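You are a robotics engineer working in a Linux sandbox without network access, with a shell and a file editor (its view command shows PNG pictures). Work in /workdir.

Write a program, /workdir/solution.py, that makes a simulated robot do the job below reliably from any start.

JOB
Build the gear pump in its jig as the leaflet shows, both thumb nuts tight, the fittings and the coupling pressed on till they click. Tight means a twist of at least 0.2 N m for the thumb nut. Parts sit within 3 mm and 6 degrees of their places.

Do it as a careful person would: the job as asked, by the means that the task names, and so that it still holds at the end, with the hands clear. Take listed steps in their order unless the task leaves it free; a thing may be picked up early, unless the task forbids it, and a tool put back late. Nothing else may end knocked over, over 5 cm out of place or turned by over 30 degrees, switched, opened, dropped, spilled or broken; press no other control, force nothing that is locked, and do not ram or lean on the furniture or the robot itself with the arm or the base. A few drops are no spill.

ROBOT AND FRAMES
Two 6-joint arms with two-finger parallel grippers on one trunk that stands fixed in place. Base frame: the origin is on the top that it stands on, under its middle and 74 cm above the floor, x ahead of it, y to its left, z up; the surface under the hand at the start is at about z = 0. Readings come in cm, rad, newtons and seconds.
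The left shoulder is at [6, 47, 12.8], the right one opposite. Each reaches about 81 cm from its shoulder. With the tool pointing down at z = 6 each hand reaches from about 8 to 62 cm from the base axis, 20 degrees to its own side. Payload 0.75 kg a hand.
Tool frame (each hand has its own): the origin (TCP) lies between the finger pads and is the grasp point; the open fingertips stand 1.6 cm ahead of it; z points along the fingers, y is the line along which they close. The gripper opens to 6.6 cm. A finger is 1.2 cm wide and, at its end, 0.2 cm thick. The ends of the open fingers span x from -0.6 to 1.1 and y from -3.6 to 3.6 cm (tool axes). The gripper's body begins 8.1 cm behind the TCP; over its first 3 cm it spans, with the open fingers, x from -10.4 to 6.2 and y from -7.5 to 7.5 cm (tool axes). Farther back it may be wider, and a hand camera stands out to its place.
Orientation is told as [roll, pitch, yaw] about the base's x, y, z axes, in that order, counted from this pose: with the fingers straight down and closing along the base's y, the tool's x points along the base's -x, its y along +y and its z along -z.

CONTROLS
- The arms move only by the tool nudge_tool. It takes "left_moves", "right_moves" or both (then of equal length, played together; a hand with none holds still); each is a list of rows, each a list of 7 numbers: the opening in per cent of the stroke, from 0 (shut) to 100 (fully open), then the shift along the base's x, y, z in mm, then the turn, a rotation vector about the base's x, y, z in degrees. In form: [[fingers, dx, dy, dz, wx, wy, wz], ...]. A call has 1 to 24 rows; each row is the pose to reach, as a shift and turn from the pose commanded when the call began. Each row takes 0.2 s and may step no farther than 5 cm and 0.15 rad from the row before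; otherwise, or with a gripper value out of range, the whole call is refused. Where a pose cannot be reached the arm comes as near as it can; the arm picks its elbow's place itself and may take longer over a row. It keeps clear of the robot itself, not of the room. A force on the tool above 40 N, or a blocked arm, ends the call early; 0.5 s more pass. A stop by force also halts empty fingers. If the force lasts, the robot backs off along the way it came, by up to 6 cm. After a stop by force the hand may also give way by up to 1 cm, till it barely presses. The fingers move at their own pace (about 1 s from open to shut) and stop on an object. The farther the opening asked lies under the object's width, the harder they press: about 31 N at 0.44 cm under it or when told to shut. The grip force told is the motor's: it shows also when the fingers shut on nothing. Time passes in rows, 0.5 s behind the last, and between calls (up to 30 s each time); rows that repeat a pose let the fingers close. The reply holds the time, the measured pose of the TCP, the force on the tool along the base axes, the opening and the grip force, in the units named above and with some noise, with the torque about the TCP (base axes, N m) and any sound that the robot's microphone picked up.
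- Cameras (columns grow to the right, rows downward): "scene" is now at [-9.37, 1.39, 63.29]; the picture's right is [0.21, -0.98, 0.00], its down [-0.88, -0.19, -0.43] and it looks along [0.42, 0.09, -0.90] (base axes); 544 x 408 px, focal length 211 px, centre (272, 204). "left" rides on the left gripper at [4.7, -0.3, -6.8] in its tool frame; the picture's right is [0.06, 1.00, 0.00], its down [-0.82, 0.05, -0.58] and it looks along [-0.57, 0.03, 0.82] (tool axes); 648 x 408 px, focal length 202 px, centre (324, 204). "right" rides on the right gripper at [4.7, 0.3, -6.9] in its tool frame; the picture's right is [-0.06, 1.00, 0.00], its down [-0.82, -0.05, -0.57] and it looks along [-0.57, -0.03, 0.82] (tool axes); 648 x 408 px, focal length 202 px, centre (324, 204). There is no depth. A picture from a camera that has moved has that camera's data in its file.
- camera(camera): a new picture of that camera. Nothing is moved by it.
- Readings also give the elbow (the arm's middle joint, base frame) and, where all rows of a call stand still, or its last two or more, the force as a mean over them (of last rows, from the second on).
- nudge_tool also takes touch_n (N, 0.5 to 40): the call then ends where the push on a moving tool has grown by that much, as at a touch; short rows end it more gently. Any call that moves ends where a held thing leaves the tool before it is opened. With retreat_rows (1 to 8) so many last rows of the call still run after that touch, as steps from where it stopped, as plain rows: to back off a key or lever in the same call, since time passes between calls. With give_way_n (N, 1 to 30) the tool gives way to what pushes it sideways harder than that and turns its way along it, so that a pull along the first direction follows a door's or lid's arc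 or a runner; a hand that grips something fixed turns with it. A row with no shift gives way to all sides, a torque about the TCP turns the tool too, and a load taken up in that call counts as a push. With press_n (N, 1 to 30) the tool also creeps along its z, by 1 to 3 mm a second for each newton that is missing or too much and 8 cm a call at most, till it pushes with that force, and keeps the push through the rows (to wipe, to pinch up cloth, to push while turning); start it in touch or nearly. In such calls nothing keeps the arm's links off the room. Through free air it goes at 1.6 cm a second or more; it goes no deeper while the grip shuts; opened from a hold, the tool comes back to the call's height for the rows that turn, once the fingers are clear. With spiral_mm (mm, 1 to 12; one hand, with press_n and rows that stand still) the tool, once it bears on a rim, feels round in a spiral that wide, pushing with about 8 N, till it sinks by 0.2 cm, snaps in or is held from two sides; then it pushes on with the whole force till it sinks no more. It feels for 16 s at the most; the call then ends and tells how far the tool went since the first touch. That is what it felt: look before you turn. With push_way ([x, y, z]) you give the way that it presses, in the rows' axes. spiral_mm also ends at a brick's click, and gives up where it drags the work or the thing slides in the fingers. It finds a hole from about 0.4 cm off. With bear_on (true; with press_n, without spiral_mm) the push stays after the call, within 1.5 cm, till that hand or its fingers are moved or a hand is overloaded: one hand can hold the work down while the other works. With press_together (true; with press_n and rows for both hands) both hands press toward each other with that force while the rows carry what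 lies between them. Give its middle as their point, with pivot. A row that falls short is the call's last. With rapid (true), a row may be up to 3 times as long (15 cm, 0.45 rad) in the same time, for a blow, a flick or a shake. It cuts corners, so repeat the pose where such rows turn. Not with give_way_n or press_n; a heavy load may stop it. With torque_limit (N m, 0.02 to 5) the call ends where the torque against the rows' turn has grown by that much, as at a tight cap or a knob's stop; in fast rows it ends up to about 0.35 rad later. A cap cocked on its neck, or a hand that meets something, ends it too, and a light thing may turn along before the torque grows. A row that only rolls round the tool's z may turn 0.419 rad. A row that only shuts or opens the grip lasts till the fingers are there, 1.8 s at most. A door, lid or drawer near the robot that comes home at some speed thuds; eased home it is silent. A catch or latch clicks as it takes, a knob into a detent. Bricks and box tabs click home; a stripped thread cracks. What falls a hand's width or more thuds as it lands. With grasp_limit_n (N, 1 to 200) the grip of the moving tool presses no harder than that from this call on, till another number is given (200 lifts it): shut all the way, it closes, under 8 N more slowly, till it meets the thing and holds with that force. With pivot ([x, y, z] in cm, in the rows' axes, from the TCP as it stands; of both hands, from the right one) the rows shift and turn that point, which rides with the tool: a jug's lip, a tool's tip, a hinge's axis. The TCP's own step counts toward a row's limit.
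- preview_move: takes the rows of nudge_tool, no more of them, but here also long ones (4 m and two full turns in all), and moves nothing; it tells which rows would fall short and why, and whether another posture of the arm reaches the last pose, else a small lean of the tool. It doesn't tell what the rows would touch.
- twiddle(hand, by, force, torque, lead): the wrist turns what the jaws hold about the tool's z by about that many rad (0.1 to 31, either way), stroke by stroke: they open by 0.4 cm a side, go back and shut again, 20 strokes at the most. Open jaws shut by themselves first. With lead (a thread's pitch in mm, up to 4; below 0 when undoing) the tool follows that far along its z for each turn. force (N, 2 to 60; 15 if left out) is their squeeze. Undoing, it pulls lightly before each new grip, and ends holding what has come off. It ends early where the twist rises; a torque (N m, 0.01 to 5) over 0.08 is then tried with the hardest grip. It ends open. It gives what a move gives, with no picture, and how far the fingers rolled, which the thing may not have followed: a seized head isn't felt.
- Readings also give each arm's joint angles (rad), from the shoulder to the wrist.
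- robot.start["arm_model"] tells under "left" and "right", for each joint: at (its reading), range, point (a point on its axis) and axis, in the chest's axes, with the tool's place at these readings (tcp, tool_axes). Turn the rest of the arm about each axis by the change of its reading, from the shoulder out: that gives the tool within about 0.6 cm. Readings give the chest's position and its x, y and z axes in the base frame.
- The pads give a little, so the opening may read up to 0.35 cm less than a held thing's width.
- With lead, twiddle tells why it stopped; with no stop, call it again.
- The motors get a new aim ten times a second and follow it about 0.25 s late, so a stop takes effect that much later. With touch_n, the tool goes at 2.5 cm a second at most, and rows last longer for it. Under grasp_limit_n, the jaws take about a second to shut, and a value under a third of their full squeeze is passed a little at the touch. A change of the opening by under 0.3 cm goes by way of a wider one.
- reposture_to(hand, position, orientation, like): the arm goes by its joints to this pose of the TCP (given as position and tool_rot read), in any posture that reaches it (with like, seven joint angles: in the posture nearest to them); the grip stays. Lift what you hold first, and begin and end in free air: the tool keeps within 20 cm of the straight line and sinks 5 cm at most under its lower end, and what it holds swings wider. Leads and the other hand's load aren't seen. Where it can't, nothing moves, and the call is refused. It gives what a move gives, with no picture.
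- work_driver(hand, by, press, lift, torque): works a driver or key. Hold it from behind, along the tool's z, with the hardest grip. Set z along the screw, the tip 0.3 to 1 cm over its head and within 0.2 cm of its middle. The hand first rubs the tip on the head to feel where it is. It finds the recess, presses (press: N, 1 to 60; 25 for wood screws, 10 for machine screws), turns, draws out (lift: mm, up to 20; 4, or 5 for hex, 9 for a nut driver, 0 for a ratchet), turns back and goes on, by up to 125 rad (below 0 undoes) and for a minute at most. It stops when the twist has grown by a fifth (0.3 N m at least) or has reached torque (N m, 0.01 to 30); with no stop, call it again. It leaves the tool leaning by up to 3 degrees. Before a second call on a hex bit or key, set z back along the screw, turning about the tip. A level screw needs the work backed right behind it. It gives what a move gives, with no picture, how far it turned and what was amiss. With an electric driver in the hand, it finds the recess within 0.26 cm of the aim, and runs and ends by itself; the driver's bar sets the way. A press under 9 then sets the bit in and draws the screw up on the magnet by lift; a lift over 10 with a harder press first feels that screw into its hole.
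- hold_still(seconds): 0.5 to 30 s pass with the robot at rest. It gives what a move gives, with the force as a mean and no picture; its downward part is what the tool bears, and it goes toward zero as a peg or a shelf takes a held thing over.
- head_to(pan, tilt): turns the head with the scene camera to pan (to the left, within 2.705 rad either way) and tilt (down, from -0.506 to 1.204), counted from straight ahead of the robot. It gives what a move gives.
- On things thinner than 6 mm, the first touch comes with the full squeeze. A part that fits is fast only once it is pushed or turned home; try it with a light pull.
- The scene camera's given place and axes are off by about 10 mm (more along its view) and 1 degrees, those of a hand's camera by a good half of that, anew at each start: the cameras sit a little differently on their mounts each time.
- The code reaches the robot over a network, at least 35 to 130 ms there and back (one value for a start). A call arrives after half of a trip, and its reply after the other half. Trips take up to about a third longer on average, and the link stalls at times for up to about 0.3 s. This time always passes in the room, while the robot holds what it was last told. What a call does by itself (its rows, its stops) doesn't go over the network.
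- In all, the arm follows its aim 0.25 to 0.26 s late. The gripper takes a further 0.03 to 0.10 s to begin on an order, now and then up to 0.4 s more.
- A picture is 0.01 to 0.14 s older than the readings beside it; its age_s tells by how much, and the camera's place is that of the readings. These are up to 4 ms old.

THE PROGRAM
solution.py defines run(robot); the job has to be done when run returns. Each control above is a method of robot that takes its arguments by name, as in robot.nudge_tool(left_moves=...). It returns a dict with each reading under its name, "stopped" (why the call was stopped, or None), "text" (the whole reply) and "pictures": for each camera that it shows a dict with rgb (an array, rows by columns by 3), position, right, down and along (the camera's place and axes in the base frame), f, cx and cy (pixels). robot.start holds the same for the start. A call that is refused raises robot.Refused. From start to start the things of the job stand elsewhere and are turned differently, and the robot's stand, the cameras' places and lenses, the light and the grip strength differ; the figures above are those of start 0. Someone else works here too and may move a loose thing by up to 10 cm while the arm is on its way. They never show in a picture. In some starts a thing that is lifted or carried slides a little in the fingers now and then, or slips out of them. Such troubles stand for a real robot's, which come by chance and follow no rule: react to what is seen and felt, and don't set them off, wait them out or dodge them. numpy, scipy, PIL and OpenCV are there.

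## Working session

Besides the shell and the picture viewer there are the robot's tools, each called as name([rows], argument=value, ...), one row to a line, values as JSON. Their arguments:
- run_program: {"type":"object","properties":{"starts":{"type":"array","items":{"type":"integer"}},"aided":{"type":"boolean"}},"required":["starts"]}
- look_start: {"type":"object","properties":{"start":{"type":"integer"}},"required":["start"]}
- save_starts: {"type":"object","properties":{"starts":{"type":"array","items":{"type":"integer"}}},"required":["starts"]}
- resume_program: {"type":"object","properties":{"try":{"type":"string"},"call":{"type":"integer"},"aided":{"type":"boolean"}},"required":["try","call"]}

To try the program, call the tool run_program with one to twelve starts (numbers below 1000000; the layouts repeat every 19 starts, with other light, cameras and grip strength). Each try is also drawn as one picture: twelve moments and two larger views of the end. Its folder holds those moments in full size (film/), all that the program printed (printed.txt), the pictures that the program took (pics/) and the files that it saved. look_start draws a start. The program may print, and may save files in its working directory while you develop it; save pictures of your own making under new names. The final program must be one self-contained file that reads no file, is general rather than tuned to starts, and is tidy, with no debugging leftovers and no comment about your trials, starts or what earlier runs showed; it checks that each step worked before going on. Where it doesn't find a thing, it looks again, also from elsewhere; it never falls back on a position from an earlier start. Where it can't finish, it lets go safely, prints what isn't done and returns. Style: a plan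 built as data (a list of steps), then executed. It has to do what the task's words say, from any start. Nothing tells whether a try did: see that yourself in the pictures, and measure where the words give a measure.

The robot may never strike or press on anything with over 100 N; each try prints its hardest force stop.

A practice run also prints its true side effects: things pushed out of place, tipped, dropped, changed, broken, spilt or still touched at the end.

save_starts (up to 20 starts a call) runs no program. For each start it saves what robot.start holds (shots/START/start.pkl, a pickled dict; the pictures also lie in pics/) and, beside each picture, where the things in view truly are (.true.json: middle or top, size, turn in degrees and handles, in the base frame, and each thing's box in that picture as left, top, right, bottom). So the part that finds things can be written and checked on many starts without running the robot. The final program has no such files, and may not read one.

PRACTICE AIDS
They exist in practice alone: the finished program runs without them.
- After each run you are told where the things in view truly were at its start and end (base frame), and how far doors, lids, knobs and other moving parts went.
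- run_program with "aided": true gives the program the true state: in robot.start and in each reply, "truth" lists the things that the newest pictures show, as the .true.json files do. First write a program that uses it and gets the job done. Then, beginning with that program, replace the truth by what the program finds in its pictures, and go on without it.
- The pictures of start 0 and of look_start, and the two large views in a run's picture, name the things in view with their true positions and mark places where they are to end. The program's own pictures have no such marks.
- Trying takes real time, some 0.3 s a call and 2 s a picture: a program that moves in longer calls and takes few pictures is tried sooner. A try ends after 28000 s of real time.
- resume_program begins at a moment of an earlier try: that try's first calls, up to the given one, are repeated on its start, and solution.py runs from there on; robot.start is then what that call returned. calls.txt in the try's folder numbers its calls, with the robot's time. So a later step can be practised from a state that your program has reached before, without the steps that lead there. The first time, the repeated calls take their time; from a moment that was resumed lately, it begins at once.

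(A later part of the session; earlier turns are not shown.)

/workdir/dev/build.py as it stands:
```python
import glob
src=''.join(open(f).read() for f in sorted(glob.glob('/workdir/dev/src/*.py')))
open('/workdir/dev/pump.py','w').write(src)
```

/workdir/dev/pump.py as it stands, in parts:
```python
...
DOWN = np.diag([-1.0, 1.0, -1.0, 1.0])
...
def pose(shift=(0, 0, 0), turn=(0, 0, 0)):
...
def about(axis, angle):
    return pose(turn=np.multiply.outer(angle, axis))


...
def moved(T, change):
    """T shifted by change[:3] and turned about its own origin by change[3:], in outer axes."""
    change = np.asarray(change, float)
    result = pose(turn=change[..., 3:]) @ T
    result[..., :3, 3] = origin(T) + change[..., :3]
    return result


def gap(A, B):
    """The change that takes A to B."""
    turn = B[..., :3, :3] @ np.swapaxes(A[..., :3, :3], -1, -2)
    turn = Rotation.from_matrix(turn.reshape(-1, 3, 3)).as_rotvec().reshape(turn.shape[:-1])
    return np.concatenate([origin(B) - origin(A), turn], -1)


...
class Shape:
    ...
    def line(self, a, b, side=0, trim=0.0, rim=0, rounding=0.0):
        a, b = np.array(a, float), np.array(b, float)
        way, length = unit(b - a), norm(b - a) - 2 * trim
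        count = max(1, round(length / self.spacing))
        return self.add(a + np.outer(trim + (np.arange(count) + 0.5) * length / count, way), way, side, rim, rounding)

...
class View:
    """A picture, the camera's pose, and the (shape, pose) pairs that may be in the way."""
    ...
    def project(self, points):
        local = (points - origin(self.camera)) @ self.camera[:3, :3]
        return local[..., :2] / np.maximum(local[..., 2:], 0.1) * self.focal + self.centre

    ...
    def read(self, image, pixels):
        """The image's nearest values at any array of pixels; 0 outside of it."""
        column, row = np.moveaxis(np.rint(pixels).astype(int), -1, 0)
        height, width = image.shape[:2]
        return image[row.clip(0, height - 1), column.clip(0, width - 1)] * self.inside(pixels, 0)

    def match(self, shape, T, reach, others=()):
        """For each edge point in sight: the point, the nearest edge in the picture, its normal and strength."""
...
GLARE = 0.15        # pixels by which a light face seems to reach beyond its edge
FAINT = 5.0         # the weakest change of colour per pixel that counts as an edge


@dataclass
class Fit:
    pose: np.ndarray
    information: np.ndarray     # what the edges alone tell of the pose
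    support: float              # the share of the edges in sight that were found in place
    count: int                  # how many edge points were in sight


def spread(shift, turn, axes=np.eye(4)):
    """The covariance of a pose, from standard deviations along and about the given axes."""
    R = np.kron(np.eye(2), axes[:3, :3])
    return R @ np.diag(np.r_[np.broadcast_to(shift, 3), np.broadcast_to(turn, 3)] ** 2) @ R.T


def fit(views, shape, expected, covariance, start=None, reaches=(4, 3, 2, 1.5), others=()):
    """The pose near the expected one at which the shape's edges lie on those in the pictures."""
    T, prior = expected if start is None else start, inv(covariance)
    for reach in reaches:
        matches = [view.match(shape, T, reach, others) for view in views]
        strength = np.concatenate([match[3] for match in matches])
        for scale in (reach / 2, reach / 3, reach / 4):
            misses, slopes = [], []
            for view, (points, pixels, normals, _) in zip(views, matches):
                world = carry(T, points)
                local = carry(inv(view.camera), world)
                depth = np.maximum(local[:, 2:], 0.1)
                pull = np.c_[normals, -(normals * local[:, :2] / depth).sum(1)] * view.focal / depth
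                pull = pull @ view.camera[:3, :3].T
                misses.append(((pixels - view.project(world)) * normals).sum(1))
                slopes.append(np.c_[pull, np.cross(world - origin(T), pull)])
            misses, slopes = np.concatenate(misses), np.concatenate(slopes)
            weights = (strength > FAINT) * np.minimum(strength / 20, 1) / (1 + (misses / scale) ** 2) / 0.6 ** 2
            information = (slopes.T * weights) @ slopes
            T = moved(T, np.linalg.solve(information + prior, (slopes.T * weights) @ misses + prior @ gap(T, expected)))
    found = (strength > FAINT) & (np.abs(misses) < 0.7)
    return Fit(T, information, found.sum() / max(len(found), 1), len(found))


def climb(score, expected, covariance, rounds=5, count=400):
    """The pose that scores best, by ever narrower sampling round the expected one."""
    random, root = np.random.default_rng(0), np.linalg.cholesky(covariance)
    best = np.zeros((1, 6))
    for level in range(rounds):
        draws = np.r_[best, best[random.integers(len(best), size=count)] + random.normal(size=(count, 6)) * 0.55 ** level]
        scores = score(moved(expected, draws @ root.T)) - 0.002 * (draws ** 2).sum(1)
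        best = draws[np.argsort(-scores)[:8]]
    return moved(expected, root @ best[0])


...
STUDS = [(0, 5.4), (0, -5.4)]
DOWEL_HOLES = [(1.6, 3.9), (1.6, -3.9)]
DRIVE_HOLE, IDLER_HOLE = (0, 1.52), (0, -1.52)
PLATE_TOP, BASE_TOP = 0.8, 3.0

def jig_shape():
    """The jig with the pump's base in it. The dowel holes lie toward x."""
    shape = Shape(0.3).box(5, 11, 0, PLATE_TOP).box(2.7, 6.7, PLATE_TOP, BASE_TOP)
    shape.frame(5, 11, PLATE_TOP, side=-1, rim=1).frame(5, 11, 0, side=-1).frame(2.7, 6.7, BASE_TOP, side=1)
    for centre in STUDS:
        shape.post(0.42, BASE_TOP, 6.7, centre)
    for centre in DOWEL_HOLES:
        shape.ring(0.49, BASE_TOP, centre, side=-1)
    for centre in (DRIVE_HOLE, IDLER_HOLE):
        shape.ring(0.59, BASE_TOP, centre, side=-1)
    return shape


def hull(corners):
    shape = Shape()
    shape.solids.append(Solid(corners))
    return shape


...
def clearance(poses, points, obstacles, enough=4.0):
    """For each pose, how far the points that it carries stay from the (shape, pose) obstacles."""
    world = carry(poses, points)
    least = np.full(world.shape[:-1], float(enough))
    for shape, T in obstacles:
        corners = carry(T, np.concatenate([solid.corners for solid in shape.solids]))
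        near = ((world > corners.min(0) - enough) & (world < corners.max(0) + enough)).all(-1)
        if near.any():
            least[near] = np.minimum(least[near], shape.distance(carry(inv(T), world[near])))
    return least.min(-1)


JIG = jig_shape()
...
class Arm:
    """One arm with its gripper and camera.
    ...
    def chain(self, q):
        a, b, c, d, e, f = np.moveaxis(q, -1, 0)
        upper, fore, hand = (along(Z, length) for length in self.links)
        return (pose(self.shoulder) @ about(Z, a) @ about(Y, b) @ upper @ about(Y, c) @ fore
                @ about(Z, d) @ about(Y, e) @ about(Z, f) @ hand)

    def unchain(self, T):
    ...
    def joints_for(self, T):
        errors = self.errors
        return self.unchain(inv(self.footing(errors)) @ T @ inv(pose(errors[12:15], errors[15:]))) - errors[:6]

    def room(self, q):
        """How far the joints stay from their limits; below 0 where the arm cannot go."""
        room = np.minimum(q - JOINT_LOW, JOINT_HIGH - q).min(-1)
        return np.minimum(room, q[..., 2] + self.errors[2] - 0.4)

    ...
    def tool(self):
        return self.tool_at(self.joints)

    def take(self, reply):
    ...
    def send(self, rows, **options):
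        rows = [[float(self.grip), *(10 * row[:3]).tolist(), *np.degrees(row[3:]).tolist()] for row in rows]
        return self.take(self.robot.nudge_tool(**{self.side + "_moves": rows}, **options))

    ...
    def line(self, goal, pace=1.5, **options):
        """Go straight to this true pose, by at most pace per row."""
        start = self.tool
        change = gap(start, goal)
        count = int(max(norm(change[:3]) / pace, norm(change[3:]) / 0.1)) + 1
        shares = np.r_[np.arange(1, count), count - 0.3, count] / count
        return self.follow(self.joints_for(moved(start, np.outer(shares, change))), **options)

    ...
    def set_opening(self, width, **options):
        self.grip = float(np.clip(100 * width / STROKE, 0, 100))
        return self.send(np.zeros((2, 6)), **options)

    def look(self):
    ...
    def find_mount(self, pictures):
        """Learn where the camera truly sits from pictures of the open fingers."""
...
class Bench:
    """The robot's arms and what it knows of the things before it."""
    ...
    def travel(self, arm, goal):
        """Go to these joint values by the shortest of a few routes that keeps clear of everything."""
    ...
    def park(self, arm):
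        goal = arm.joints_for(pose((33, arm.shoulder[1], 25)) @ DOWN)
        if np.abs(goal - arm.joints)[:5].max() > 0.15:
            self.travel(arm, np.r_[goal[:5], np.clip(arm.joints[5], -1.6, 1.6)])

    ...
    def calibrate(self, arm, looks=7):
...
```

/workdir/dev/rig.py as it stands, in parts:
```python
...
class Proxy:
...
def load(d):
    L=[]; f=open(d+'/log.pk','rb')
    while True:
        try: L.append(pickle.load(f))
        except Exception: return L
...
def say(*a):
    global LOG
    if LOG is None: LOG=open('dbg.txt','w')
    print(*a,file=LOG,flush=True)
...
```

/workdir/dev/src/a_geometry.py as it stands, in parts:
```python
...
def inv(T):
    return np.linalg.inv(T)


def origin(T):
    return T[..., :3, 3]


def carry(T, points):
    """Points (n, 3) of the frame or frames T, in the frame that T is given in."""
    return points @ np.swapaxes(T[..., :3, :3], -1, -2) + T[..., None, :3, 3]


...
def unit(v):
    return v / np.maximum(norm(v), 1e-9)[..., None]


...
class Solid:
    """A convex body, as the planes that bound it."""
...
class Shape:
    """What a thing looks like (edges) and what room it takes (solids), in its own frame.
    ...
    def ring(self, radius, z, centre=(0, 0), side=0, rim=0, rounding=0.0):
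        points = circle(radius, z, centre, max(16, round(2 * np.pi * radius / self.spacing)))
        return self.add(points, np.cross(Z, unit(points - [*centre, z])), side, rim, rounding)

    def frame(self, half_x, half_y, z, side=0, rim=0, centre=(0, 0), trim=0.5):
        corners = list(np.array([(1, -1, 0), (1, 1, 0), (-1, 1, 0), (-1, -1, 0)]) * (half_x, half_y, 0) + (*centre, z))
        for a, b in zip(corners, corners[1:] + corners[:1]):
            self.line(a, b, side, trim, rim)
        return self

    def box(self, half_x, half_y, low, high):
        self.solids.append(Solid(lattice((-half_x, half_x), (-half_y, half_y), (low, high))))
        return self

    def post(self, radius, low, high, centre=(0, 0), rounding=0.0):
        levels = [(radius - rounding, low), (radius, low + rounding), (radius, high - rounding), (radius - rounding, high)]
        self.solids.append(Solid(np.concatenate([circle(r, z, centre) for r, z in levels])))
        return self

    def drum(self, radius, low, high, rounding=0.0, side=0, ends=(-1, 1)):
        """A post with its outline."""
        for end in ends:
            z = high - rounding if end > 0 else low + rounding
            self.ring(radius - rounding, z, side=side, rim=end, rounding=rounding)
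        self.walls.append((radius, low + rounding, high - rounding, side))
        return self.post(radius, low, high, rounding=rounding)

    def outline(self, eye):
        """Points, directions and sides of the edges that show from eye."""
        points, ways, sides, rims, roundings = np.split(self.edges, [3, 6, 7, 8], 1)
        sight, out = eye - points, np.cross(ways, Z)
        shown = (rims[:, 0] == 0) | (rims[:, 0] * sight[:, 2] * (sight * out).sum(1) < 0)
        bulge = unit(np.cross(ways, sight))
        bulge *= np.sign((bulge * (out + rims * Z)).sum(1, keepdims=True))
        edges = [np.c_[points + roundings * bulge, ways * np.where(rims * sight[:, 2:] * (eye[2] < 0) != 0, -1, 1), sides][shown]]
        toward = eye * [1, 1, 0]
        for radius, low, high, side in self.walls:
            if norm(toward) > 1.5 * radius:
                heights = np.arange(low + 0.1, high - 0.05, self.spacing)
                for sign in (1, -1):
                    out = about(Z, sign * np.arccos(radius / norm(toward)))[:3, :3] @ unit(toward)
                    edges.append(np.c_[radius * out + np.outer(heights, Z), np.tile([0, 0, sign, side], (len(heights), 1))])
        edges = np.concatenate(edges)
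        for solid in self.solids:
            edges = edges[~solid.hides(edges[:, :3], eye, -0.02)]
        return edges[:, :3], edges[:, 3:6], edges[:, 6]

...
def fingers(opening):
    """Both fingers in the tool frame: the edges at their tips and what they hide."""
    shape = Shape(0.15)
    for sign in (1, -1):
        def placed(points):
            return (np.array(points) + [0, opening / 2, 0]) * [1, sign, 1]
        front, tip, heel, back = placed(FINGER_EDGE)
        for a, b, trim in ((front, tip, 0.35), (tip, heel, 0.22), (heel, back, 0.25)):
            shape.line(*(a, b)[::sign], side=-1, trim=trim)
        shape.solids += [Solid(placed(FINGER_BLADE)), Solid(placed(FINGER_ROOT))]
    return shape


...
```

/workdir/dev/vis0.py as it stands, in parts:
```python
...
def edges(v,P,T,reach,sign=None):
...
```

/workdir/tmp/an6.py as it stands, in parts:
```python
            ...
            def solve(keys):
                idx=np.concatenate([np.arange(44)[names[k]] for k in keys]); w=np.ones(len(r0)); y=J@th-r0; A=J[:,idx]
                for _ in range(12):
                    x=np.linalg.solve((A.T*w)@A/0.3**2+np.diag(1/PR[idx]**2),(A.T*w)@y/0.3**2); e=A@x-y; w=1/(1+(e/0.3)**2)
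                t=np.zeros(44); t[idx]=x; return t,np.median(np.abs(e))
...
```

View /workdir/tmp/a.png

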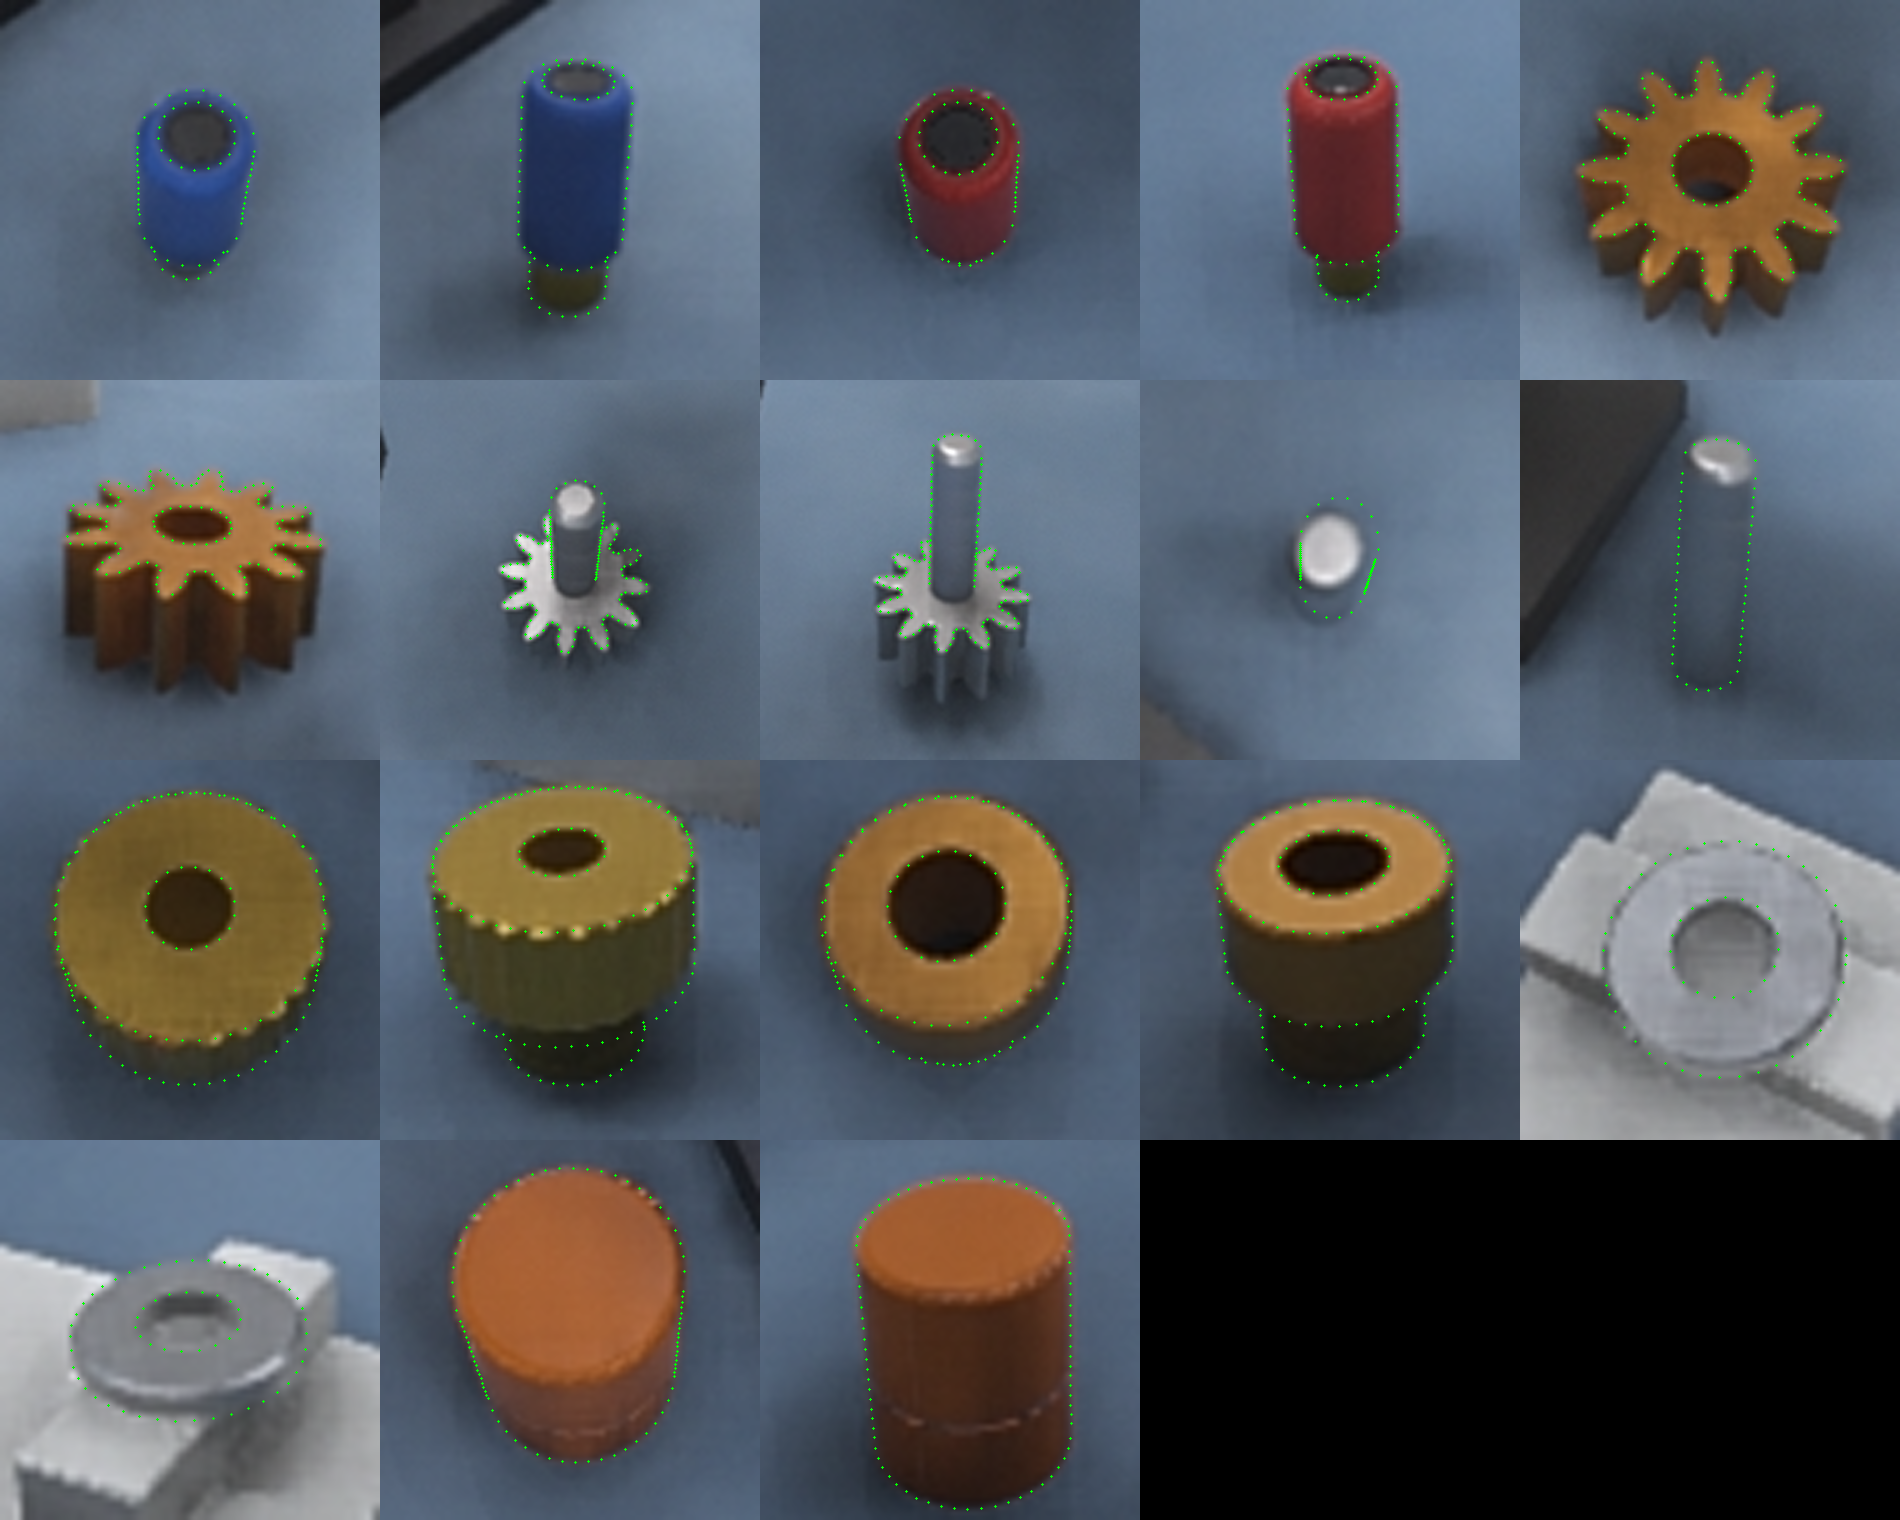

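```bash
cd /workdir && cat tmp/t2.py; cat > tmp/stiff.py <<'E'
import sys,pickle,time; sys.path.insert(0,'/workdir/dev')
from pump import *
import rig
L=rig.load('runs/009_start16')
class R: start=L[0][2]
for side in ('left','right'):
    a=Arm(R,side); print(a.links,a.shoulder); cmd=a.told.copy(); D=[];TAU=[]
    for name,kw,r,tag in L[1:]:
        if name=='nudge_tool' and side+'_moves' in kw:
            row=np.array(kw[side+'_moves'][-1]); cmd=moved(cmd,np.r_[row[1:4]/10,np.radians(row[4:])]); a.take(r)
            J=gap(a.chain(a.joints),a.chain(a.joints+1e-5*np.eye(6)))/1e-5; J[:,:3]/=100
            TAU.append(J@np.r_[r[side+'_wrist_force'],r[side+'_ft_torque']]); D.append(a.unchain(cmd)-a.joints)
    D=np.array(D);TAU=np.array(TAU); dD=np.diff(D,axis=0); dT=np.diff(TAU,axis=0)
    for j in range(6): print(j,'k',(dD[:,j]@dT[:,j])/(dD[:,j]@dD[:,j]),'corr',np.corrcoef(dD[:,j],dT[:,j])[0,1],'sd',dD[:,j].std(),dT[:,j].std())
    for z in (1,3,6,9,12):
        for lean in (0,10,20,30):
            r=np.arange(5,80,.5); T=pose(np.c_[a.shoulder[0]+r,0*r+a.shoulder[1],0*r+z])@about(Y,-np.radians(lean))@DOWN; ok=a.room(a.joints_for(T))>0
            print(f'z{z} lean{lean}: {r[ok].min()}-{r[ok].max()}',end='  ')
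        print()
E
python tmp/stiff.py; python - <<'E'
import pickle
s=pickle.load(open('/workdir/shots/0/start.pkl','rb')); print(s['arm_model']['left']['range'])
E
```

```text
import sys,pickle,time; sys.path.insert(0,'/workdir/dev')
from pump import *
import rig
np.set_printoptions(precision=1,suppress=True,linewidth=200,formatter={'float':lambda x:'%6.1f'%x})
L=rig.load(sys.argv[1])
class R: pass
r=R(); r.start=L[0][2]
A={h:Arm(r,h) for h in('left','right')}
cmd={h:A[h].told.copy() for h in A}
n=0
for name,kw,rep,tag in L[1:]:
    if name=='nudge_tool':
        h='left' if 'left_moves' in kw else 'right'; a=A[h]; row=np.array(kw[h+'_moves'][-1][1:])
        q0=a.unchain(cmd[h]); j0=a.joints; cmd[h]=moved(cmd[h],np.r_[row[:3]/10,np.radians(row[3:])]); q1=a.unchain(cmd[h]); a.take(rep)
        if '|' in tag and len(kw[h+'_moves'])<6:
            n+=1
            if int(sys.argv[2])<=n<int(sys.argv[3]): print(tag[-9:],len(kw[h+'_moves']),'cmd',(q1-q0)*1000,'got',(a.joints-j0)*1000,'lead',(q1-a.joints)*1000, np.array(rep[h+'_joint angles'])[[0,1,3]]*1000/1.534)
    elif name=='camera' and kw['camera']!='scene' and '|' in tag and int(sys.argv[2])<=n<int(sys.argv[3]):
        a=A[kw['camera']]; print('     camera joints - read',(a.unchain(camera_pose(rep['pictures'][a.side])@inv(a.told_mount))-a.joints)*1000)
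[30.59 30.   19.98] [ 6.01 47.02 12.8 ]
0 k -24.452893481392174 corr -0.249770230423717 sd 0.005857533313078459 0.5735771740252076
1 k -16.487363192174026 corr -0.19787972147267968 sd 0.013198124831159999 1.1008227243126674
2 k -75.44207337616469 corr -0.2782788818472101 sd 0.012086575603878979 3.2742540070698434
3 k -1.924904463283723 corr -0.06701705084726046 sd 0.009865140881121406 0.28311230051979525
4 k -29.694039836320208 corr -0.1661011329283716 sd 0.010867127866127368 1.9422826655220151
5 k -0.5680369785109542 corr -0.11970262997758432 sd 0.010596227951308502 0.05023791389101459
z1 lean0: 9.0-58.0  z1 lean10: 12.5-61.5  z1 lean20: 16.5-65.0  z1 lean30: 51.0-68.0  
z3 lean0: 6.0-57.5  z3 lean10: 10.0-61.0  z3 lean20: 14.5-64.5  z3 lean30: 48.0-68.0  
z6 lean0: 5.0-57.0  z6 lean10: 5.0-60.5  z6 lean20: 8.5-64.0  z6 lean30: 15.5-67.5  
z9 lean0: 5.0-56.0  z9 lean10: 5.0-59.5  z9 lean20: 8.5-63.5  z9 lean30: 11.5-67.0  
z12 lean0: 5.0-55.0  z12 lean10: 5.0-59.0  z12 lean20: 8.0-62.5  z12 lean30: 11.0-66.0  
[30.59 30.   19.97] [  6.01 -46.98  12.8 ]
0 k 3.8979332803477624 corr 0.05009484750894521 sd 0.008194775985386805 0.636903993195796
1 k -37.48493591828473 corr -0.43030393997469646 sd 0.014940818050444673 1.3015448881647964
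2 k -10.61795095152512 corr -0.05141761270021226 sd 0.01424427934108668 2.9414060213751694
3 k -1.1406197370833118 corr -0.06632616015316772 sd 0.016559796735655826 0.28449601848634076
4 k -44.91893872550758 corr -0.3469024954297121 sd 0.014103106637191793 1.8261355328157929
5 k 0.2344230397360673 corr 0.11162912328256065 sd 0.020643067880684735 0.04333435929910736
z1 lean0: 9.0-58.0  z1 lean10: 12.5-61.5  z1 lean20: 16.5-65.0  z1 lean30: 51.0-68.0  
z3 lean0: 6.0-57.5  z3 lean10: 10.0-61.0  z3 lean20: 15.0-64.5  z3 lean30: 48.0-68.0  
z6 lean0: 5.0-57.0  z6 lean10: 5.0-60.5  z6 lean20: 8.5-64.0  z6 lean30: 15.5-67.5  
z9 lean0: 5.0-56.0  z9 lean10: 5.0-59.5  z9 lean20: 8.5-63.5  z9 lean30: 11.5-67.0  
z12 lean0: 5.0-55.0  z12 lean10: 5.0-59.0  z12 lean20: 8.0-62.5  z12 lean30: 11.0-66.0  
[[-3.05433, 3.05433], [-1.81514, 1.22173], [0.0, 0.0], [0.03491, 3.10669], [-3.05433, 3.05433], [-1.8326, 2.19911], [-3.05433, 3.05433]]
```

```bash
cd /workdir && cat > solution.py <<'E'
import sys; sys.path.insert(0,'/workdir/dev')
import pump, rig, pickle, time
from pump import *
from rig import say
def run(robot):
    np.set_printoptions(precision=1,suppress=True,linewidth=250,formatter={'float':lambda x:'%5.1f'%x})
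    robot=rig.Proxy(robot); b=Bench(robot)
    b.jig=pose((*[t for t in robot.now if t['name']=='pump base'][0]['centre'][:2],0))
    b.park(b.arms[0]); a=b.arms[1]; a.find_mount([a.lens]); b.calibrate(a,6); a.set_opening(0)
    say('closed',a.opening,a.reply['right_finger_force'])
    for lean in (0,0.35):
        T=b.jig@pose((0,-2.9,3.0))@about(Z,np.pi/2)@about(Y,-lean)@DOWN@pose((-0.3,0,-1.9))
        b.travel(a,a.joints_for(pose(Z*6)@T)); a.line(pose(Z*1.5)@T)
        v=a.look(); f=fit([v],JIG,b.jig,spread(.2,.01)); say('jig',gap(b.jig,f.pose)*[10,10,10,57,57,57],f.support)
        a.line(pose(Z*0.8)@T); 
        for k in range(14):
            q0=a.joints; c0=a.aim; a.aim=a.unchain(pose(-Z*.3)@a.chain(c0)); r=a.send(np.array([[0,0,-.3,0,0,0]]*2))
            say(k,gap(T@pose((.3,0,1.9)),a.tool@pose((.3,0,1.9)))*[10,10,10,57,57,57],'defl',(a.aim-a.joints)*1000,'F',np.array(r['right_wrist_force']),np.array(r['right_ft_torque'])*10,r['stopped'])
        J=gap(a.chain(a.joints),a.chain(a.joints+1e-5*np.eye(6)))/1e-5; say('Jz',J[:,2]); 
        v=a.look(); f=fit([v],JIG,b.jig,spread(.4,.02)); say('jig',gap(b.jig,f.pose)*[10,10,10,57,57,57],f.support)
        c0=a.aim; a.aim=a.unchain(pose(Z*6)@a.chain(c0)); a.send(np.array([[0,0,2,0,0,0],[0,0,4,0,0,0],[0,0,6,0,0,0]]))
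    say(r['text'])
    print('ok')
E
```

```text
(no output)
```

run_program(starts=[16], aided=true)

```text
start 16: the program ran to its end; ended at 74 s after 55 calls; force stops 2, the hardest at 46 N; side effects: none; picture: runs/012_start16/film.png
truly, at the start (base frame, cm): idler axle middle [12.6, 35.6, 1.9], turned 56.0 degrees; drive gear middle [30.6, 32.3, 3.1], turned -155.0 degrees; idler gear middle [6.8, 11.8, 0.7], turned -101.0 degrees; gear housing middle [25.4, 19.3, 0.8], turned -91.0 degrees; pump cover middle [35.4, 14.3, 0.6], turned -121.0 degrees; flanged bush middle [23.1, -20.8, 1.0], turned -24.0 degrees; small washer middle [13.0, -5.5, 1.4], turned -91.0 degrees; small washer middle [13.0, -10.7, 1.4], turned -91.0 degrees; inlet fitting middle [17.0, 1.8, 1.6], turned 84.0 degrees; outlet fitting middle [26.9, -37.4, 1.6], turned 104.0 degrees; thumb nut middle [28.7, -23.3, 1.2], turned -146.0 degrees; thumb nut middle [9.0, -26.1, 1.2], turned 140.0 degrees; drive coupling middle [34.4, -0.7, 1.5], turned 37.0 degrees; pump base middle [26.5, -6.0, 3.8], turned -90.0 degrees; pump leaflet middle [52.9, -10.4, 13.3], turned -91.0 degrees; shaft block middle [16.7, 18.4, 0.9], turned -96.0 degrees
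truly, at the end (base frame, cm): idler axle middle [12.6, 35.6, 1.9], turned 56.0 degrees; drive gear middle [30.6, 32.3, 3.1], turned -155.0 degrees; idler gear middle [6.8, 11.8, 0.7], turned -101.0 degrees; gear housing middle [25.4, 19.3, 0.8], turned -91.0 degrees; pump cover middle [35.4, 14.3, 0.6], turned -121.0 degrees; flanged bush middle [23.1, -20.8, 1.0], turned -24.0 degrees; small washer middle [13.0, -5.5, 1.4], turned -91.0 degrees; small washer middle [13.0, -10.7, 1.4], turned -91.0 degrees; inlet fitting middle [17.0, 1.8, 1.6], turned 84.0 degrees; outlet fitting middle [26.9, -37.4, 1.6], turned 104.0 degrees; thumb nut middle [28.7, -23.3, 1.2], turned -146.0 degrees; thumb nut middle [9.0, -26.1, 1.2], turned 140.0 degrees; drive coupling middle [34.4, -0.7, 1.5], turned 37.0 degrees; pump base middle [26.5, -6.0, 3.8], turned -90.0 degrees; ribbed rest middle [13.0, -8.1, 0.6], turned -91.0 degrees; fitting block middle [16.0, -28.5, 0.9], turned -90.0 degrees
ok
```

```bash
cd /workdir && cat runs/012_start16/dbg.txt
```

```text
closed 0.0 25.5
jig [ -0.1  -0.6  -0.3   0.1   0.0   0.1] 0.981651376146789
0 [ -0.0  -0.2   4.8  -0.1   0.4  -0.2] defl [ 10.1  20.2  10.7 -27.7 -36.8  26.7] F [  0.8   2.3   5.1] [ -2.9   0.8   0.5] None
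1 [ -0.1  -0.9   1.5  -0.1   0.4  -0.2] defl [ 10.6  22.0   6.7 -27.8 -34.6  27.4] F [  1.4   3.0   5.0] [ -2.9   1.0   0.5] None
2 [ -0.1  -0.6  -0.5  -0.1   0.4  -0.2] defl [ 10.3  23.0   8.9 -27.9 -37.7  27.4] F [  1.0   1.9  10.0] [ -3.1   1.2   0.2] None
3 [ -0.1  -0.6  -0.5  -0.1   0.4  -0.2] defl [ 10.3  27.8  12.2 -28.1 -45.9  27.8] F [  2.4   1.6  14.0] [ -3.4   1.9   0.5] None
4 [  0.1  -0.1  -0.5   0.1   0.3  -0.3] defl [ 10.6  33.1  14.8 -29.1 -50.7  26.9] F [  0.1   0.3  20.7] [ -5.1   2.3   0.5] None
5 [  0.2  -0.1  -0.5   0.3   0.1  -0.3] defl [  9.8  40.8  13.5 -27.3 -52.5  25.6] F [  0.4  -0.4  21.9] [ -5.4   1.9   0.5] None
6 [  0.3  -0.1  -0.5   0.4   0.1  -0.3] defl [ 10.6  47.0  14.7 -28.6 -58.1  27.3] F [ -1.2  -4.2  26.3] [ -6.0   3.2  -0.1] None
7 [  0.4  -0.2  -0.4   0.6  -0.0  -0.3] defl [ 10.5  55.2  12.5 -28.2 -59.2  28.3] F [ -0.9  -3.7  30.9] [ -7.0   3.4  -0.1] None
8 [  0.4  -0.2  -0.4   0.7  -0.0  -0.3] defl [ 10.7  60.9  14.6 -29.0 -66.1  28.2] F [ -3.3  -8.1  37.8] [ -7.8   3.7  -0.3] None
9 [  0.3  -0.3  -0.4   0.7  -0.0  -0.3] defl [ 10.6  66.5  16.7 -29.2 -73.8  28.5] F [ -2.1  -4.5  -1.2] [  2.2  -2.2   0.6] stopped in row 2 (right hand): the force on the tool passed its limit at 46 N (the readings are from after the stop); the commanded pose is now the measured one
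10 [  1.0   0.5  -0.5   0.8  -0.1  -0.3] defl [ 11.0  70.5  21.2 -28.7 -79.4  29.9] F [ -0.2   1.0   2.2] [ -2.5   0.8   0.4] None
11 [  1.1   0.5  -0.5   0.9  -0.1  -0.3] defl [ 11.7  76.7  22.4 -30.1 -85.1  31.5] F [ -0.6   0.3   8.6] [ -3.7   1.0  -0.2] None
12 [  1.1   0.5  -0.5   0.9  -0.1  -0.3] defl [ 11.7  82.1  24.8 -30.3 -93.0  32.0] F [  0.5  -0.8  14.1] [ -4.8   2.6  -0.1] None
13 [  1.2   0.5  -0.5   0.9  -0.1  -0.3] defl [ 11.9  87.4  27.4 -30.5 -100.9  32.6] F [ -1.2  -3.0  19.3] [ -6.2   2.6  -0.4] None
Jz [  0.0 -43.5 -26.5  -0.3   0.2   0.0]
jig [ -0.1   0.1  -0.1   0.1   0.4   0.1] 0.9680851063829787
jig [  0.0   0.3  -0.1   0.2   0.4   0.1] 0.9826086956521739
0 [ -0.8   1.6   6.8   0.4  -0.3   0.3] defl [ 15.3  90.7  18.8 -18.2 -93.2   7.3] F [  1.0   0.1   4.1] [ -2.3   1.7   0.7] None
1 [ -0.0   2.1   4.2   0.6  -0.4   0.4] defl [ 16.2  91.2  19.3 -18.8 -91.9  10.4] F [  0.6   0.3   4.8] [ -2.4   1.6   0.8] None
2 [  0.6   3.2   1.9   0.7  -0.4   0.2] defl [ 15.9  91.3  21.4 -18.2 -91.6   7.4] F [  1.7   0.1   9.2] [ -2.9   1.7   0.9] None
3 [  0.8   3.7   1.8   0.8  -0.5   0.2] defl [ 15.5  98.0  22.4 -16.6 -95.3   4.4] F [  2.6  -0.3  10.7] [ -2.9   1.6   0.8] None
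4 [  1.3   4.8   1.6   1.4  -0.8   0.1] defl [ 15.2 105.6  19.2 -19.0 -89.1   4.9] F [  1.2  -0.1  18.9] [ -3.8   2.0   0.6] None
5 [  2.0   5.4   1.9   1.5  -0.9   0.2] defl [ 17.0 111.6  22.7 -19.6 -96.7   8.1] F [  1.0  -0.8  18.3] [ -3.6   1.5   0.4] None
6 [  2.3   6.3   1.9   2.0  -1.2   0.0] defl [ 15.5 120.2  19.4 -18.5 -92.1   3.8] F [  0.6  -1.1  24.2] [ -4.5   1.8   0.4] None
7 [  2.5   6.7   1.9   2.2  -1.2   0.0] defl [ 16.4 127.5  19.1 -20.9 -95.1   5.2] F [ -0.3  -4.1  26.6] [ -4.4   2.4   0.5] None
8 [  2.8   7.6   2.0   2.6  -1.4   0.0] defl [ 16.2 135.0  18.1 -21.9 -94.8   6.3] F [ -1.0  -5.0  28.5] [ -4.8   2.2   0.3] None
9 [  3.8   8.9   2.0   3.1  -1.6   0.0] defl [ 17.1 141.3  18.1 -25.1 -92.8  10.0] F [ -3.5  -6.7  29.4] [ -4.4   2.3   0.4] None
10 [  4.3   9.7   2.2   3.4  -1.8  -0.2] defl [ 16.4 149.1  17.3 -22.7 -92.5   4.2] F [ -2.9  -7.5  33.5] [ -4.6   2.6   0.5] None
11 [  4.3  10.3   2.1   3.6  -1.8  -0.0] defl [ 17.7 155.5  18.4 -26.8 -98.7   9.0] F [ -1.7  -2.4   2.6] [  1.0  -2.1  -0.5] stopped in row 2 (right hand): the force on the tool passed its limit at 46 N (the readings are from after the stop); the commanded pose is now the measured one
12 [  4.2  10.8   2.3   3.7  -1.8  -0.1] defl [ 16.3 163.3  18.8 -22.0 -103.2   1.3] F [ -0.7  -0.6   2.8] [ -2.1   1.9   1.0] None
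13 [  5.6  12.2   2.8   4.2  -2.1  -0.0] defl [ 18.5 170.0  19.6 -27.6 -102.4   9.6] F [  1.6   0.4   4.3] [ -2.1   2.1   0.7] None
Jz [  0.0 -43.8 -31.0   3.1  -5.6   0.0]
jig [  0.2   0.4  -0.1   0.1   0.5   0.1] 0.9405940594059405
t: 73.0
left_position: [32.78, 47.01, 25.32]
left_tool_rot: [-0.014, -0.014, 0.674]
left_wrist_force: [0.8, 0.4, 1.1]
left_ft_torque: [0.02, 0.06, -0.01]
left_gripper_width: 6.61
left_finger_force: 0.0
left_joint angles: [-0.002, -0.311, 0.0, 1.812, 0.002, 1.623, 0.672]
left_elbow: [2.3, 46.8, 43.15]
right_position: [27.14, -8.38, 4.59]
right_tool_rot: [-0.059, -0.395, 1.658]
right_wrist_force: [1.6, 0.4, 4.3]
right_ft_torque: [-0.21, 0.21, 0.07]
right_gripper_width: 0.0
right_finger_force: 0.1
right_joint angles: [0.983, 0.237, 0.0, 1.96, 0.335, 0.623, -0.906]
right_elbow: [13.13, -36.32, 40.54]
right joints allow a turn about the tool's z of: [3.84, -2.094]
chest position: [0.01, 0.02, 12.8]
chest axes: [[1.0, 0.0, 0.0], [0.0, 1.0, 0.0], [0.0, 0.0, 1.0]]
head pan, tilt: [0.082, 1.201]
stops so far: 2, the hardest at 46 N
```

```bash
cd /workdir && python - <<'E'
s=open('dev/src/a_geometry.py').read()
s=s.replace("""        edges = [np.c_[points + roundings * bulge, ways * np.where(rims * sight[:, 2:] * (eye[2] < 0) != 0, -1, 1), sides][shown]]
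""","""        edges = [np.c_[points + roundings * bulge, ways * np.sign(sight[:, 2:]), sides][shown]]
""")
s=s.replace("""    def outline(self, eye):""","""    def join(self, other, T, edges=True):
        if edges:
            self.edges = np.r_[self.edges, np.c_[carry(T, other.edges[:, :3]), other.edges[:, 3:6] @ T[:3, :3].T, other.edges[:, 6:]]]
        self.solids += [Solid(carry(T, solid.corners)) for solid in other.solids]
        return self

    @property
    def corners(self):
        return np.concatenate([solid.corners for solid in self.solids])

    def outline(self, eye):""")
s=s.replace("""            shape.line(*(a, b)[::sign], side=-1, trim=trim)""","""            shape.line(*(a, b)[::sign], side=-1, trim=trim)""")
open('dev/src/a_geometry.py','w').write(s)
E
python - <<'E'
import sys; sys.path.insert(0,'/workdir/dev')
from pump import *
# which way do the normals point?  way x image orientation
pic=dict(rgb=np.zeros((408,648,3),np.uint8),f=202,cx=324,cy=204)
for eye in ([4,0,9],[9,0,-3]):
    eye=np.array(eye,float); z=unit(-eye+[0,0,1]); x=unit(np.cross(z,Z)); T=pose(eye); T[:3,:3]=np.c_[x,np.cross(z,x),z]
    v=View(pic,T); s=Shape().drum(1,0,2,.1); p,w,_=s.outline(eye); px=v.project(p); t=unit(v.project(p+.01*w)-px); n=np.c_[-t[:,1],t[:,0]]
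    print(np.sign(((px-px.mean(0))*n).sum(1)).astype(int))
E
```

```text
[1 1 1 1 1 1 1 1 1 1 1 1 1 1 1 1 1 1 1 1 1 1 1 1 1 1 1 1 1 1 1 1 1 1 1 1 1
 1 1 1 1 1 1 1 1 1 1 1 1 1 1 1 1 1 1 1 1 1 1 1]
[1 1 1 1 1 1 1 1 1 1 1 1 1 1 1 1 1 1 1 1 1 1 1 1 1 1 1 1 1 1 1 1 1 1 1 1 1
 1 1 1 1 1 1 1 1 1 1 1 1 1 1 1 1 1 1 1 1 1 1 1]
```

```bash
cd /workdir && python - <<'E'
s=open('dev/src/a_geometry.py').read()
s=s.replace("shape.line(*(a, b)[::sign], side=-1, trim=trim)","shape.line(*(b, a)[::sign], side=-1, trim=trim)")
open('dev/src/a_geometry.py','w').write(s)

s=open('dev/src/b_vision.py').read()
a=s.index('@dataclass\nclass Fit'); b=s.index('def spread(')
s=s[:a]+'''@dataclass
class Fit:
    pose: np.ndarray
    covariance: np.ndarray
    information: np.ndarray     # what the edges alone tell of the pose
    support: float              # the share of the edges in sight that were found in place
    count: int                  # how many edge points were in sight


'''+s[b:]
a=s.index('def fit('); b=s.index('def climb(')
s=s[:a]+'''def turned(covariance, T):
    """The covariance of a pose given in T's axes, in the axes that T is given in."""
    R = np.kron(np.eye(2), T[:3, :3])
    return R @ covariance @ R.T


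def fit(views, shape, expected, covariance, start=None, reaches=(4, 3, 2, 1.5), others=()):
    """The pose near the expected one at which the shape's edges lie on those in the pictures."""
    T, prior = expected if start is None else start, inv(covariance)
    for reach in reaches:
        matches = [view.match(shape, T, reach, others) for view in views]
        strength, swell = np.concatenate([match[3] for match in matches]), 0.0
        for scale in (reach / 2, reach / 3, reach / 4):
            misses, slopes = [], []
            for view, (points, pixels, normals, _) in zip(views, matches):
                world = carry(T, points)
                local = carry(inv(view.camera), world)
                depth = np.maximum(local[:, 2:], 0.1)
                pull = np.c_[normals, -(normals * local[:, :2] / depth).sum(1)] * view.focal / depth
                pull = pull @ view.camera[:3, :3].T
                misses.append(((pixels - view.project(world)) * normals).sum(1))
                slopes.append(np.c_[pull, np.cross(world - origin(T), pull)])
            misses, slopes = np.concatenate(misses), np.concatenate(slopes)
            weights = (strength > FAINT) * np.minimum(strength / 20, 1) / (1 + ((misses - swell) / scale) ** 2) / 0.6 ** 2
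            shares = weights / (weights.sum() + SWELL ** -2)
            weighted = (slopes - shares @ slopes).T * weights
            information = weighted @ slopes
            step = np.linalg.solve(information + prior, weighted @ misses + prior @ gap(T, expected))
            T, swell = moved(T, step), shares @ (misses - slopes @ step)
    found = (strength > FAINT) & (np.abs(misses) < 0.7)
    return Fit(T, inv(information + prior), information, found.sum() / max(len(found), 1), len(found))


'''+s[b:]
s=s.replace('''FAINT = 5.0 ''','''SWELL = 0.2         # pixels by which all edges of a thing may seem to lie farther out or in
FAINT = 5.0 ''')
s=s.replace('''    R = np.kron(np.eye(2), axes[:3, :3])
    return R @ np.diag(np.r_[np.broadcast_to(shift, 3), np.broadcast_to(turn, 3)] ** 2) @ R.T
''','''    return turned(np.diag(np.r_[np.broadcast_to(shift, 3), np.broadcast_to(turn, 3)] ** 2), axes)
''')
open('dev/src/b_vision.py','w').write(s)

s=open('dev/src/c_parts.py').read()
s=s.replace("corners = carry(T, np.concatenate([solid.corners for solid in shape.solids]))","corners = carry(T, shape.corners)")
s=s.replace("PLATE_TOP, BASE_TOP = 0.8, 3.0","INLET_PORT, OUTLET_PORT = (-1.8, 0), (1.8, 0)\nPLATE_TOP, BASE_TOP, HOUSING_TOP, COVER_TOP, STUD_TOP = 0.8, 3.0, 4.5, 5.7, 6.7\nTOOTH = np.pi / 6")
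s=s.replace("BASE_TOP, 6.7, centre)","BASE_TOP, STUD_TOP, centre)")
s=s.replace('''def hull(''','''def gear_shape(low):
    shape, top = Shape().post(1.75, low, low + 1.4), low + 1.4
    flank = np.array([(1.14, -0.17, top), (1.45, -0.18, top), (1.75, -0.05, top)])
    corners = carry(about(Z, TOOTH * np.arange(12)), np.r_[flank, flank[::-1] * [1, -1, 1]]).reshape(-1, 3)
    for index in range(72):
        if index % 6 != 2:
            shape.line(corners[index - 72], corners[index - 71], side=1)
    return shape


def plate_shape(height):
    shape = Shape(0.2).box(2.7, 6.7, 0, height).frame(2.7, 6.7, height).frame(2.7, 6.7, 0)
    for centres, radius in ((STUDS, 0.53), (DOWEL_HOLES, 0.49)):
        for centre in centres:
            shape.ring(radius, height, centre)
    return shape


def housing_shape():
    shape = plate_shape(1.5)
    for centre in (DRIVE_HOLE, IDLER_HOLE):
        rim = Shape(0.2).ring(1.82, 1.5, centre).edges
        shape.edges = np.r_[shape.edges, rim[rim[:, 1] * centre[1] > 0.6]]
    return shape


def cover_shape():
    return plate_shape(1.2).ring(0.87, 1.2, DRIVE_HOLE).ring(0.59, 1.2, IDLER_HOLE).ring(0.56, 1.2, INLET_PORT)


def fitting_shape(stub):
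    return Shape().drum(0.65, 0.8, 3.1, 0.18).drum(stub, 0, 0.9, 0.05, ends=[-1]).ring(0.42, 3.1)


def collar_shape(radius, neck, height, hole):
    shape = Shape().drum(radius, neck, height, 0.05, ends=[-1]).drum(0.8, 0, neck + 0.1, 0.05, ends=[-1])
    return shape.ring(radius - 0.02, height).ring(hole, height, side=-1)


def hull(''')
s+='''

@dataclass(eq=False)
class Kind:
    """A sort of part. Its frame has its origin under its middle and z up, as it is fitted."""
    name: str
    shape: Shape
    width: float                # between the fingers
    grip: float                 # how high on it they pinch
    turns: int = 24             # in how many ways round it is the same
    bearings: tuple = (0,)      # how the tool may be turned to it about z
    steepest: float = 0.53      # how far the tool may lean

    def __post_init__(self):
        self.height = self.shape.corners[:, 2].max()
        self.spins = about(Z, np.arange(self.turns) * 2 * np.pi / self.turns)
        self.round = self.turns == 24


CROSSWISE = (np.pi / 2, -np.pi / 2)
AXLE = Kind("idler axle", Shape().drum(0.5, 0, 3.8, 0.15).ring(0.38, 3.79, side=1), 1.0, 2.7)
DOWEL = Kind("dowel", Shape().drum(0.4, 0, 3.6, 0.12, side=-1), 0.8, 2.6)
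DRIVE_GEAR = Kind("drive gear", gear_shape(1.1).drum(0.5, 0, 6.2, 0.15), 1.0, 4.6, 12, (0, TOOTH / 2))
IDLER_GEAR = Kind("idler gear", gear_shape(0).ring(0.52, 1.4, side=-1), 3.4, 0.7, 12, (TOOTH / 2,), 0.36)
HOUSING = Kind("housing", housing_shape(), 5.4, 0.75, 1, CROSSWISE)
COVER = Kind("cover", cover_shape(), 5.4, 0.6, 1, CROSSWISE)
WASHER = Kind("washer", Shape().drum(1.0, 0, 0.3, 0.05).ring(0.46, 0.3), 2.0, 0.1, steepest=0.36)
BUSH = Kind("bush", collar_shape(1.1, 1.0, 2.0, 0.52), 2.2, 1.5)
NUT = Kind("thumb nut", collar_shape(1.33, 1.2, 2.4, 0.44), 2.66, 1.7)
INLET = Kind("inlet fitting", fitting_shape(0.49), 1.3, 2.2)
OUTLET = Kind("outlet fitting", fitting_shape(0.39), 1.3, 2.2)
COUPLING = Kind("coupling", Shape().drum(1.24, 0, 3.0, 0.09), 2.5, 2.2)
SHAFT_BLOCK = Kind("shaft block", Shape().box(8.8, 2.3, 0, 1.8).frame(8.8, 2.3, 1.8, side=1), 0, 0, 2)
FITTING_BLOCK = Kind("fitting block", Shape().box(7, 2.3, 0, 1.8).frame(7, 2.3, 1.8, side=1), 0, 0, 2)
REST = Kind("ribbed rest", Shape().box(4.5, 1.8, 0, 0.6).frame(4.5, 1.8, 0.6, side=1), 0, 0, 2)


@dataclass(eq=False)
class Thing:
    kind: Kind
    pose: np.ndarray            # on the bench, or in the tool frame while it is held
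    doubt: np.ndarray           # the covariance of that pose
    holder: object = None       # the arm that holds it
    fitted: bool = False
'''
open('dev/src/c_parts.py','w').write(s)
E
python dev/build.py; cat > tmp/rest.py <<'E'
import sys,pickle,time; sys.path.insert(0,'/workdir/dev')
from pump import *
V=pickle.load(open('runs/009_start16/views.pkl','rb')); ims=[]
for d in V:
    if 'washer' in d['name'] or ('housing' in d['name'] and d['tag']=='high') or ('idler gear' in d['name'] and d['tag']=='high'):
        im=d['pic']['rgb'][::-1,::-1,::-1].copy(); ims.append(im)
ims.append(ims[0]*0)
cv2.imwrite('tmp/a.png',np.vstack([np.hstack(ims[i:i+3]) for i in range(0,6,3)]))
E
python tmp/rest.py
```

```text
(no output)
```

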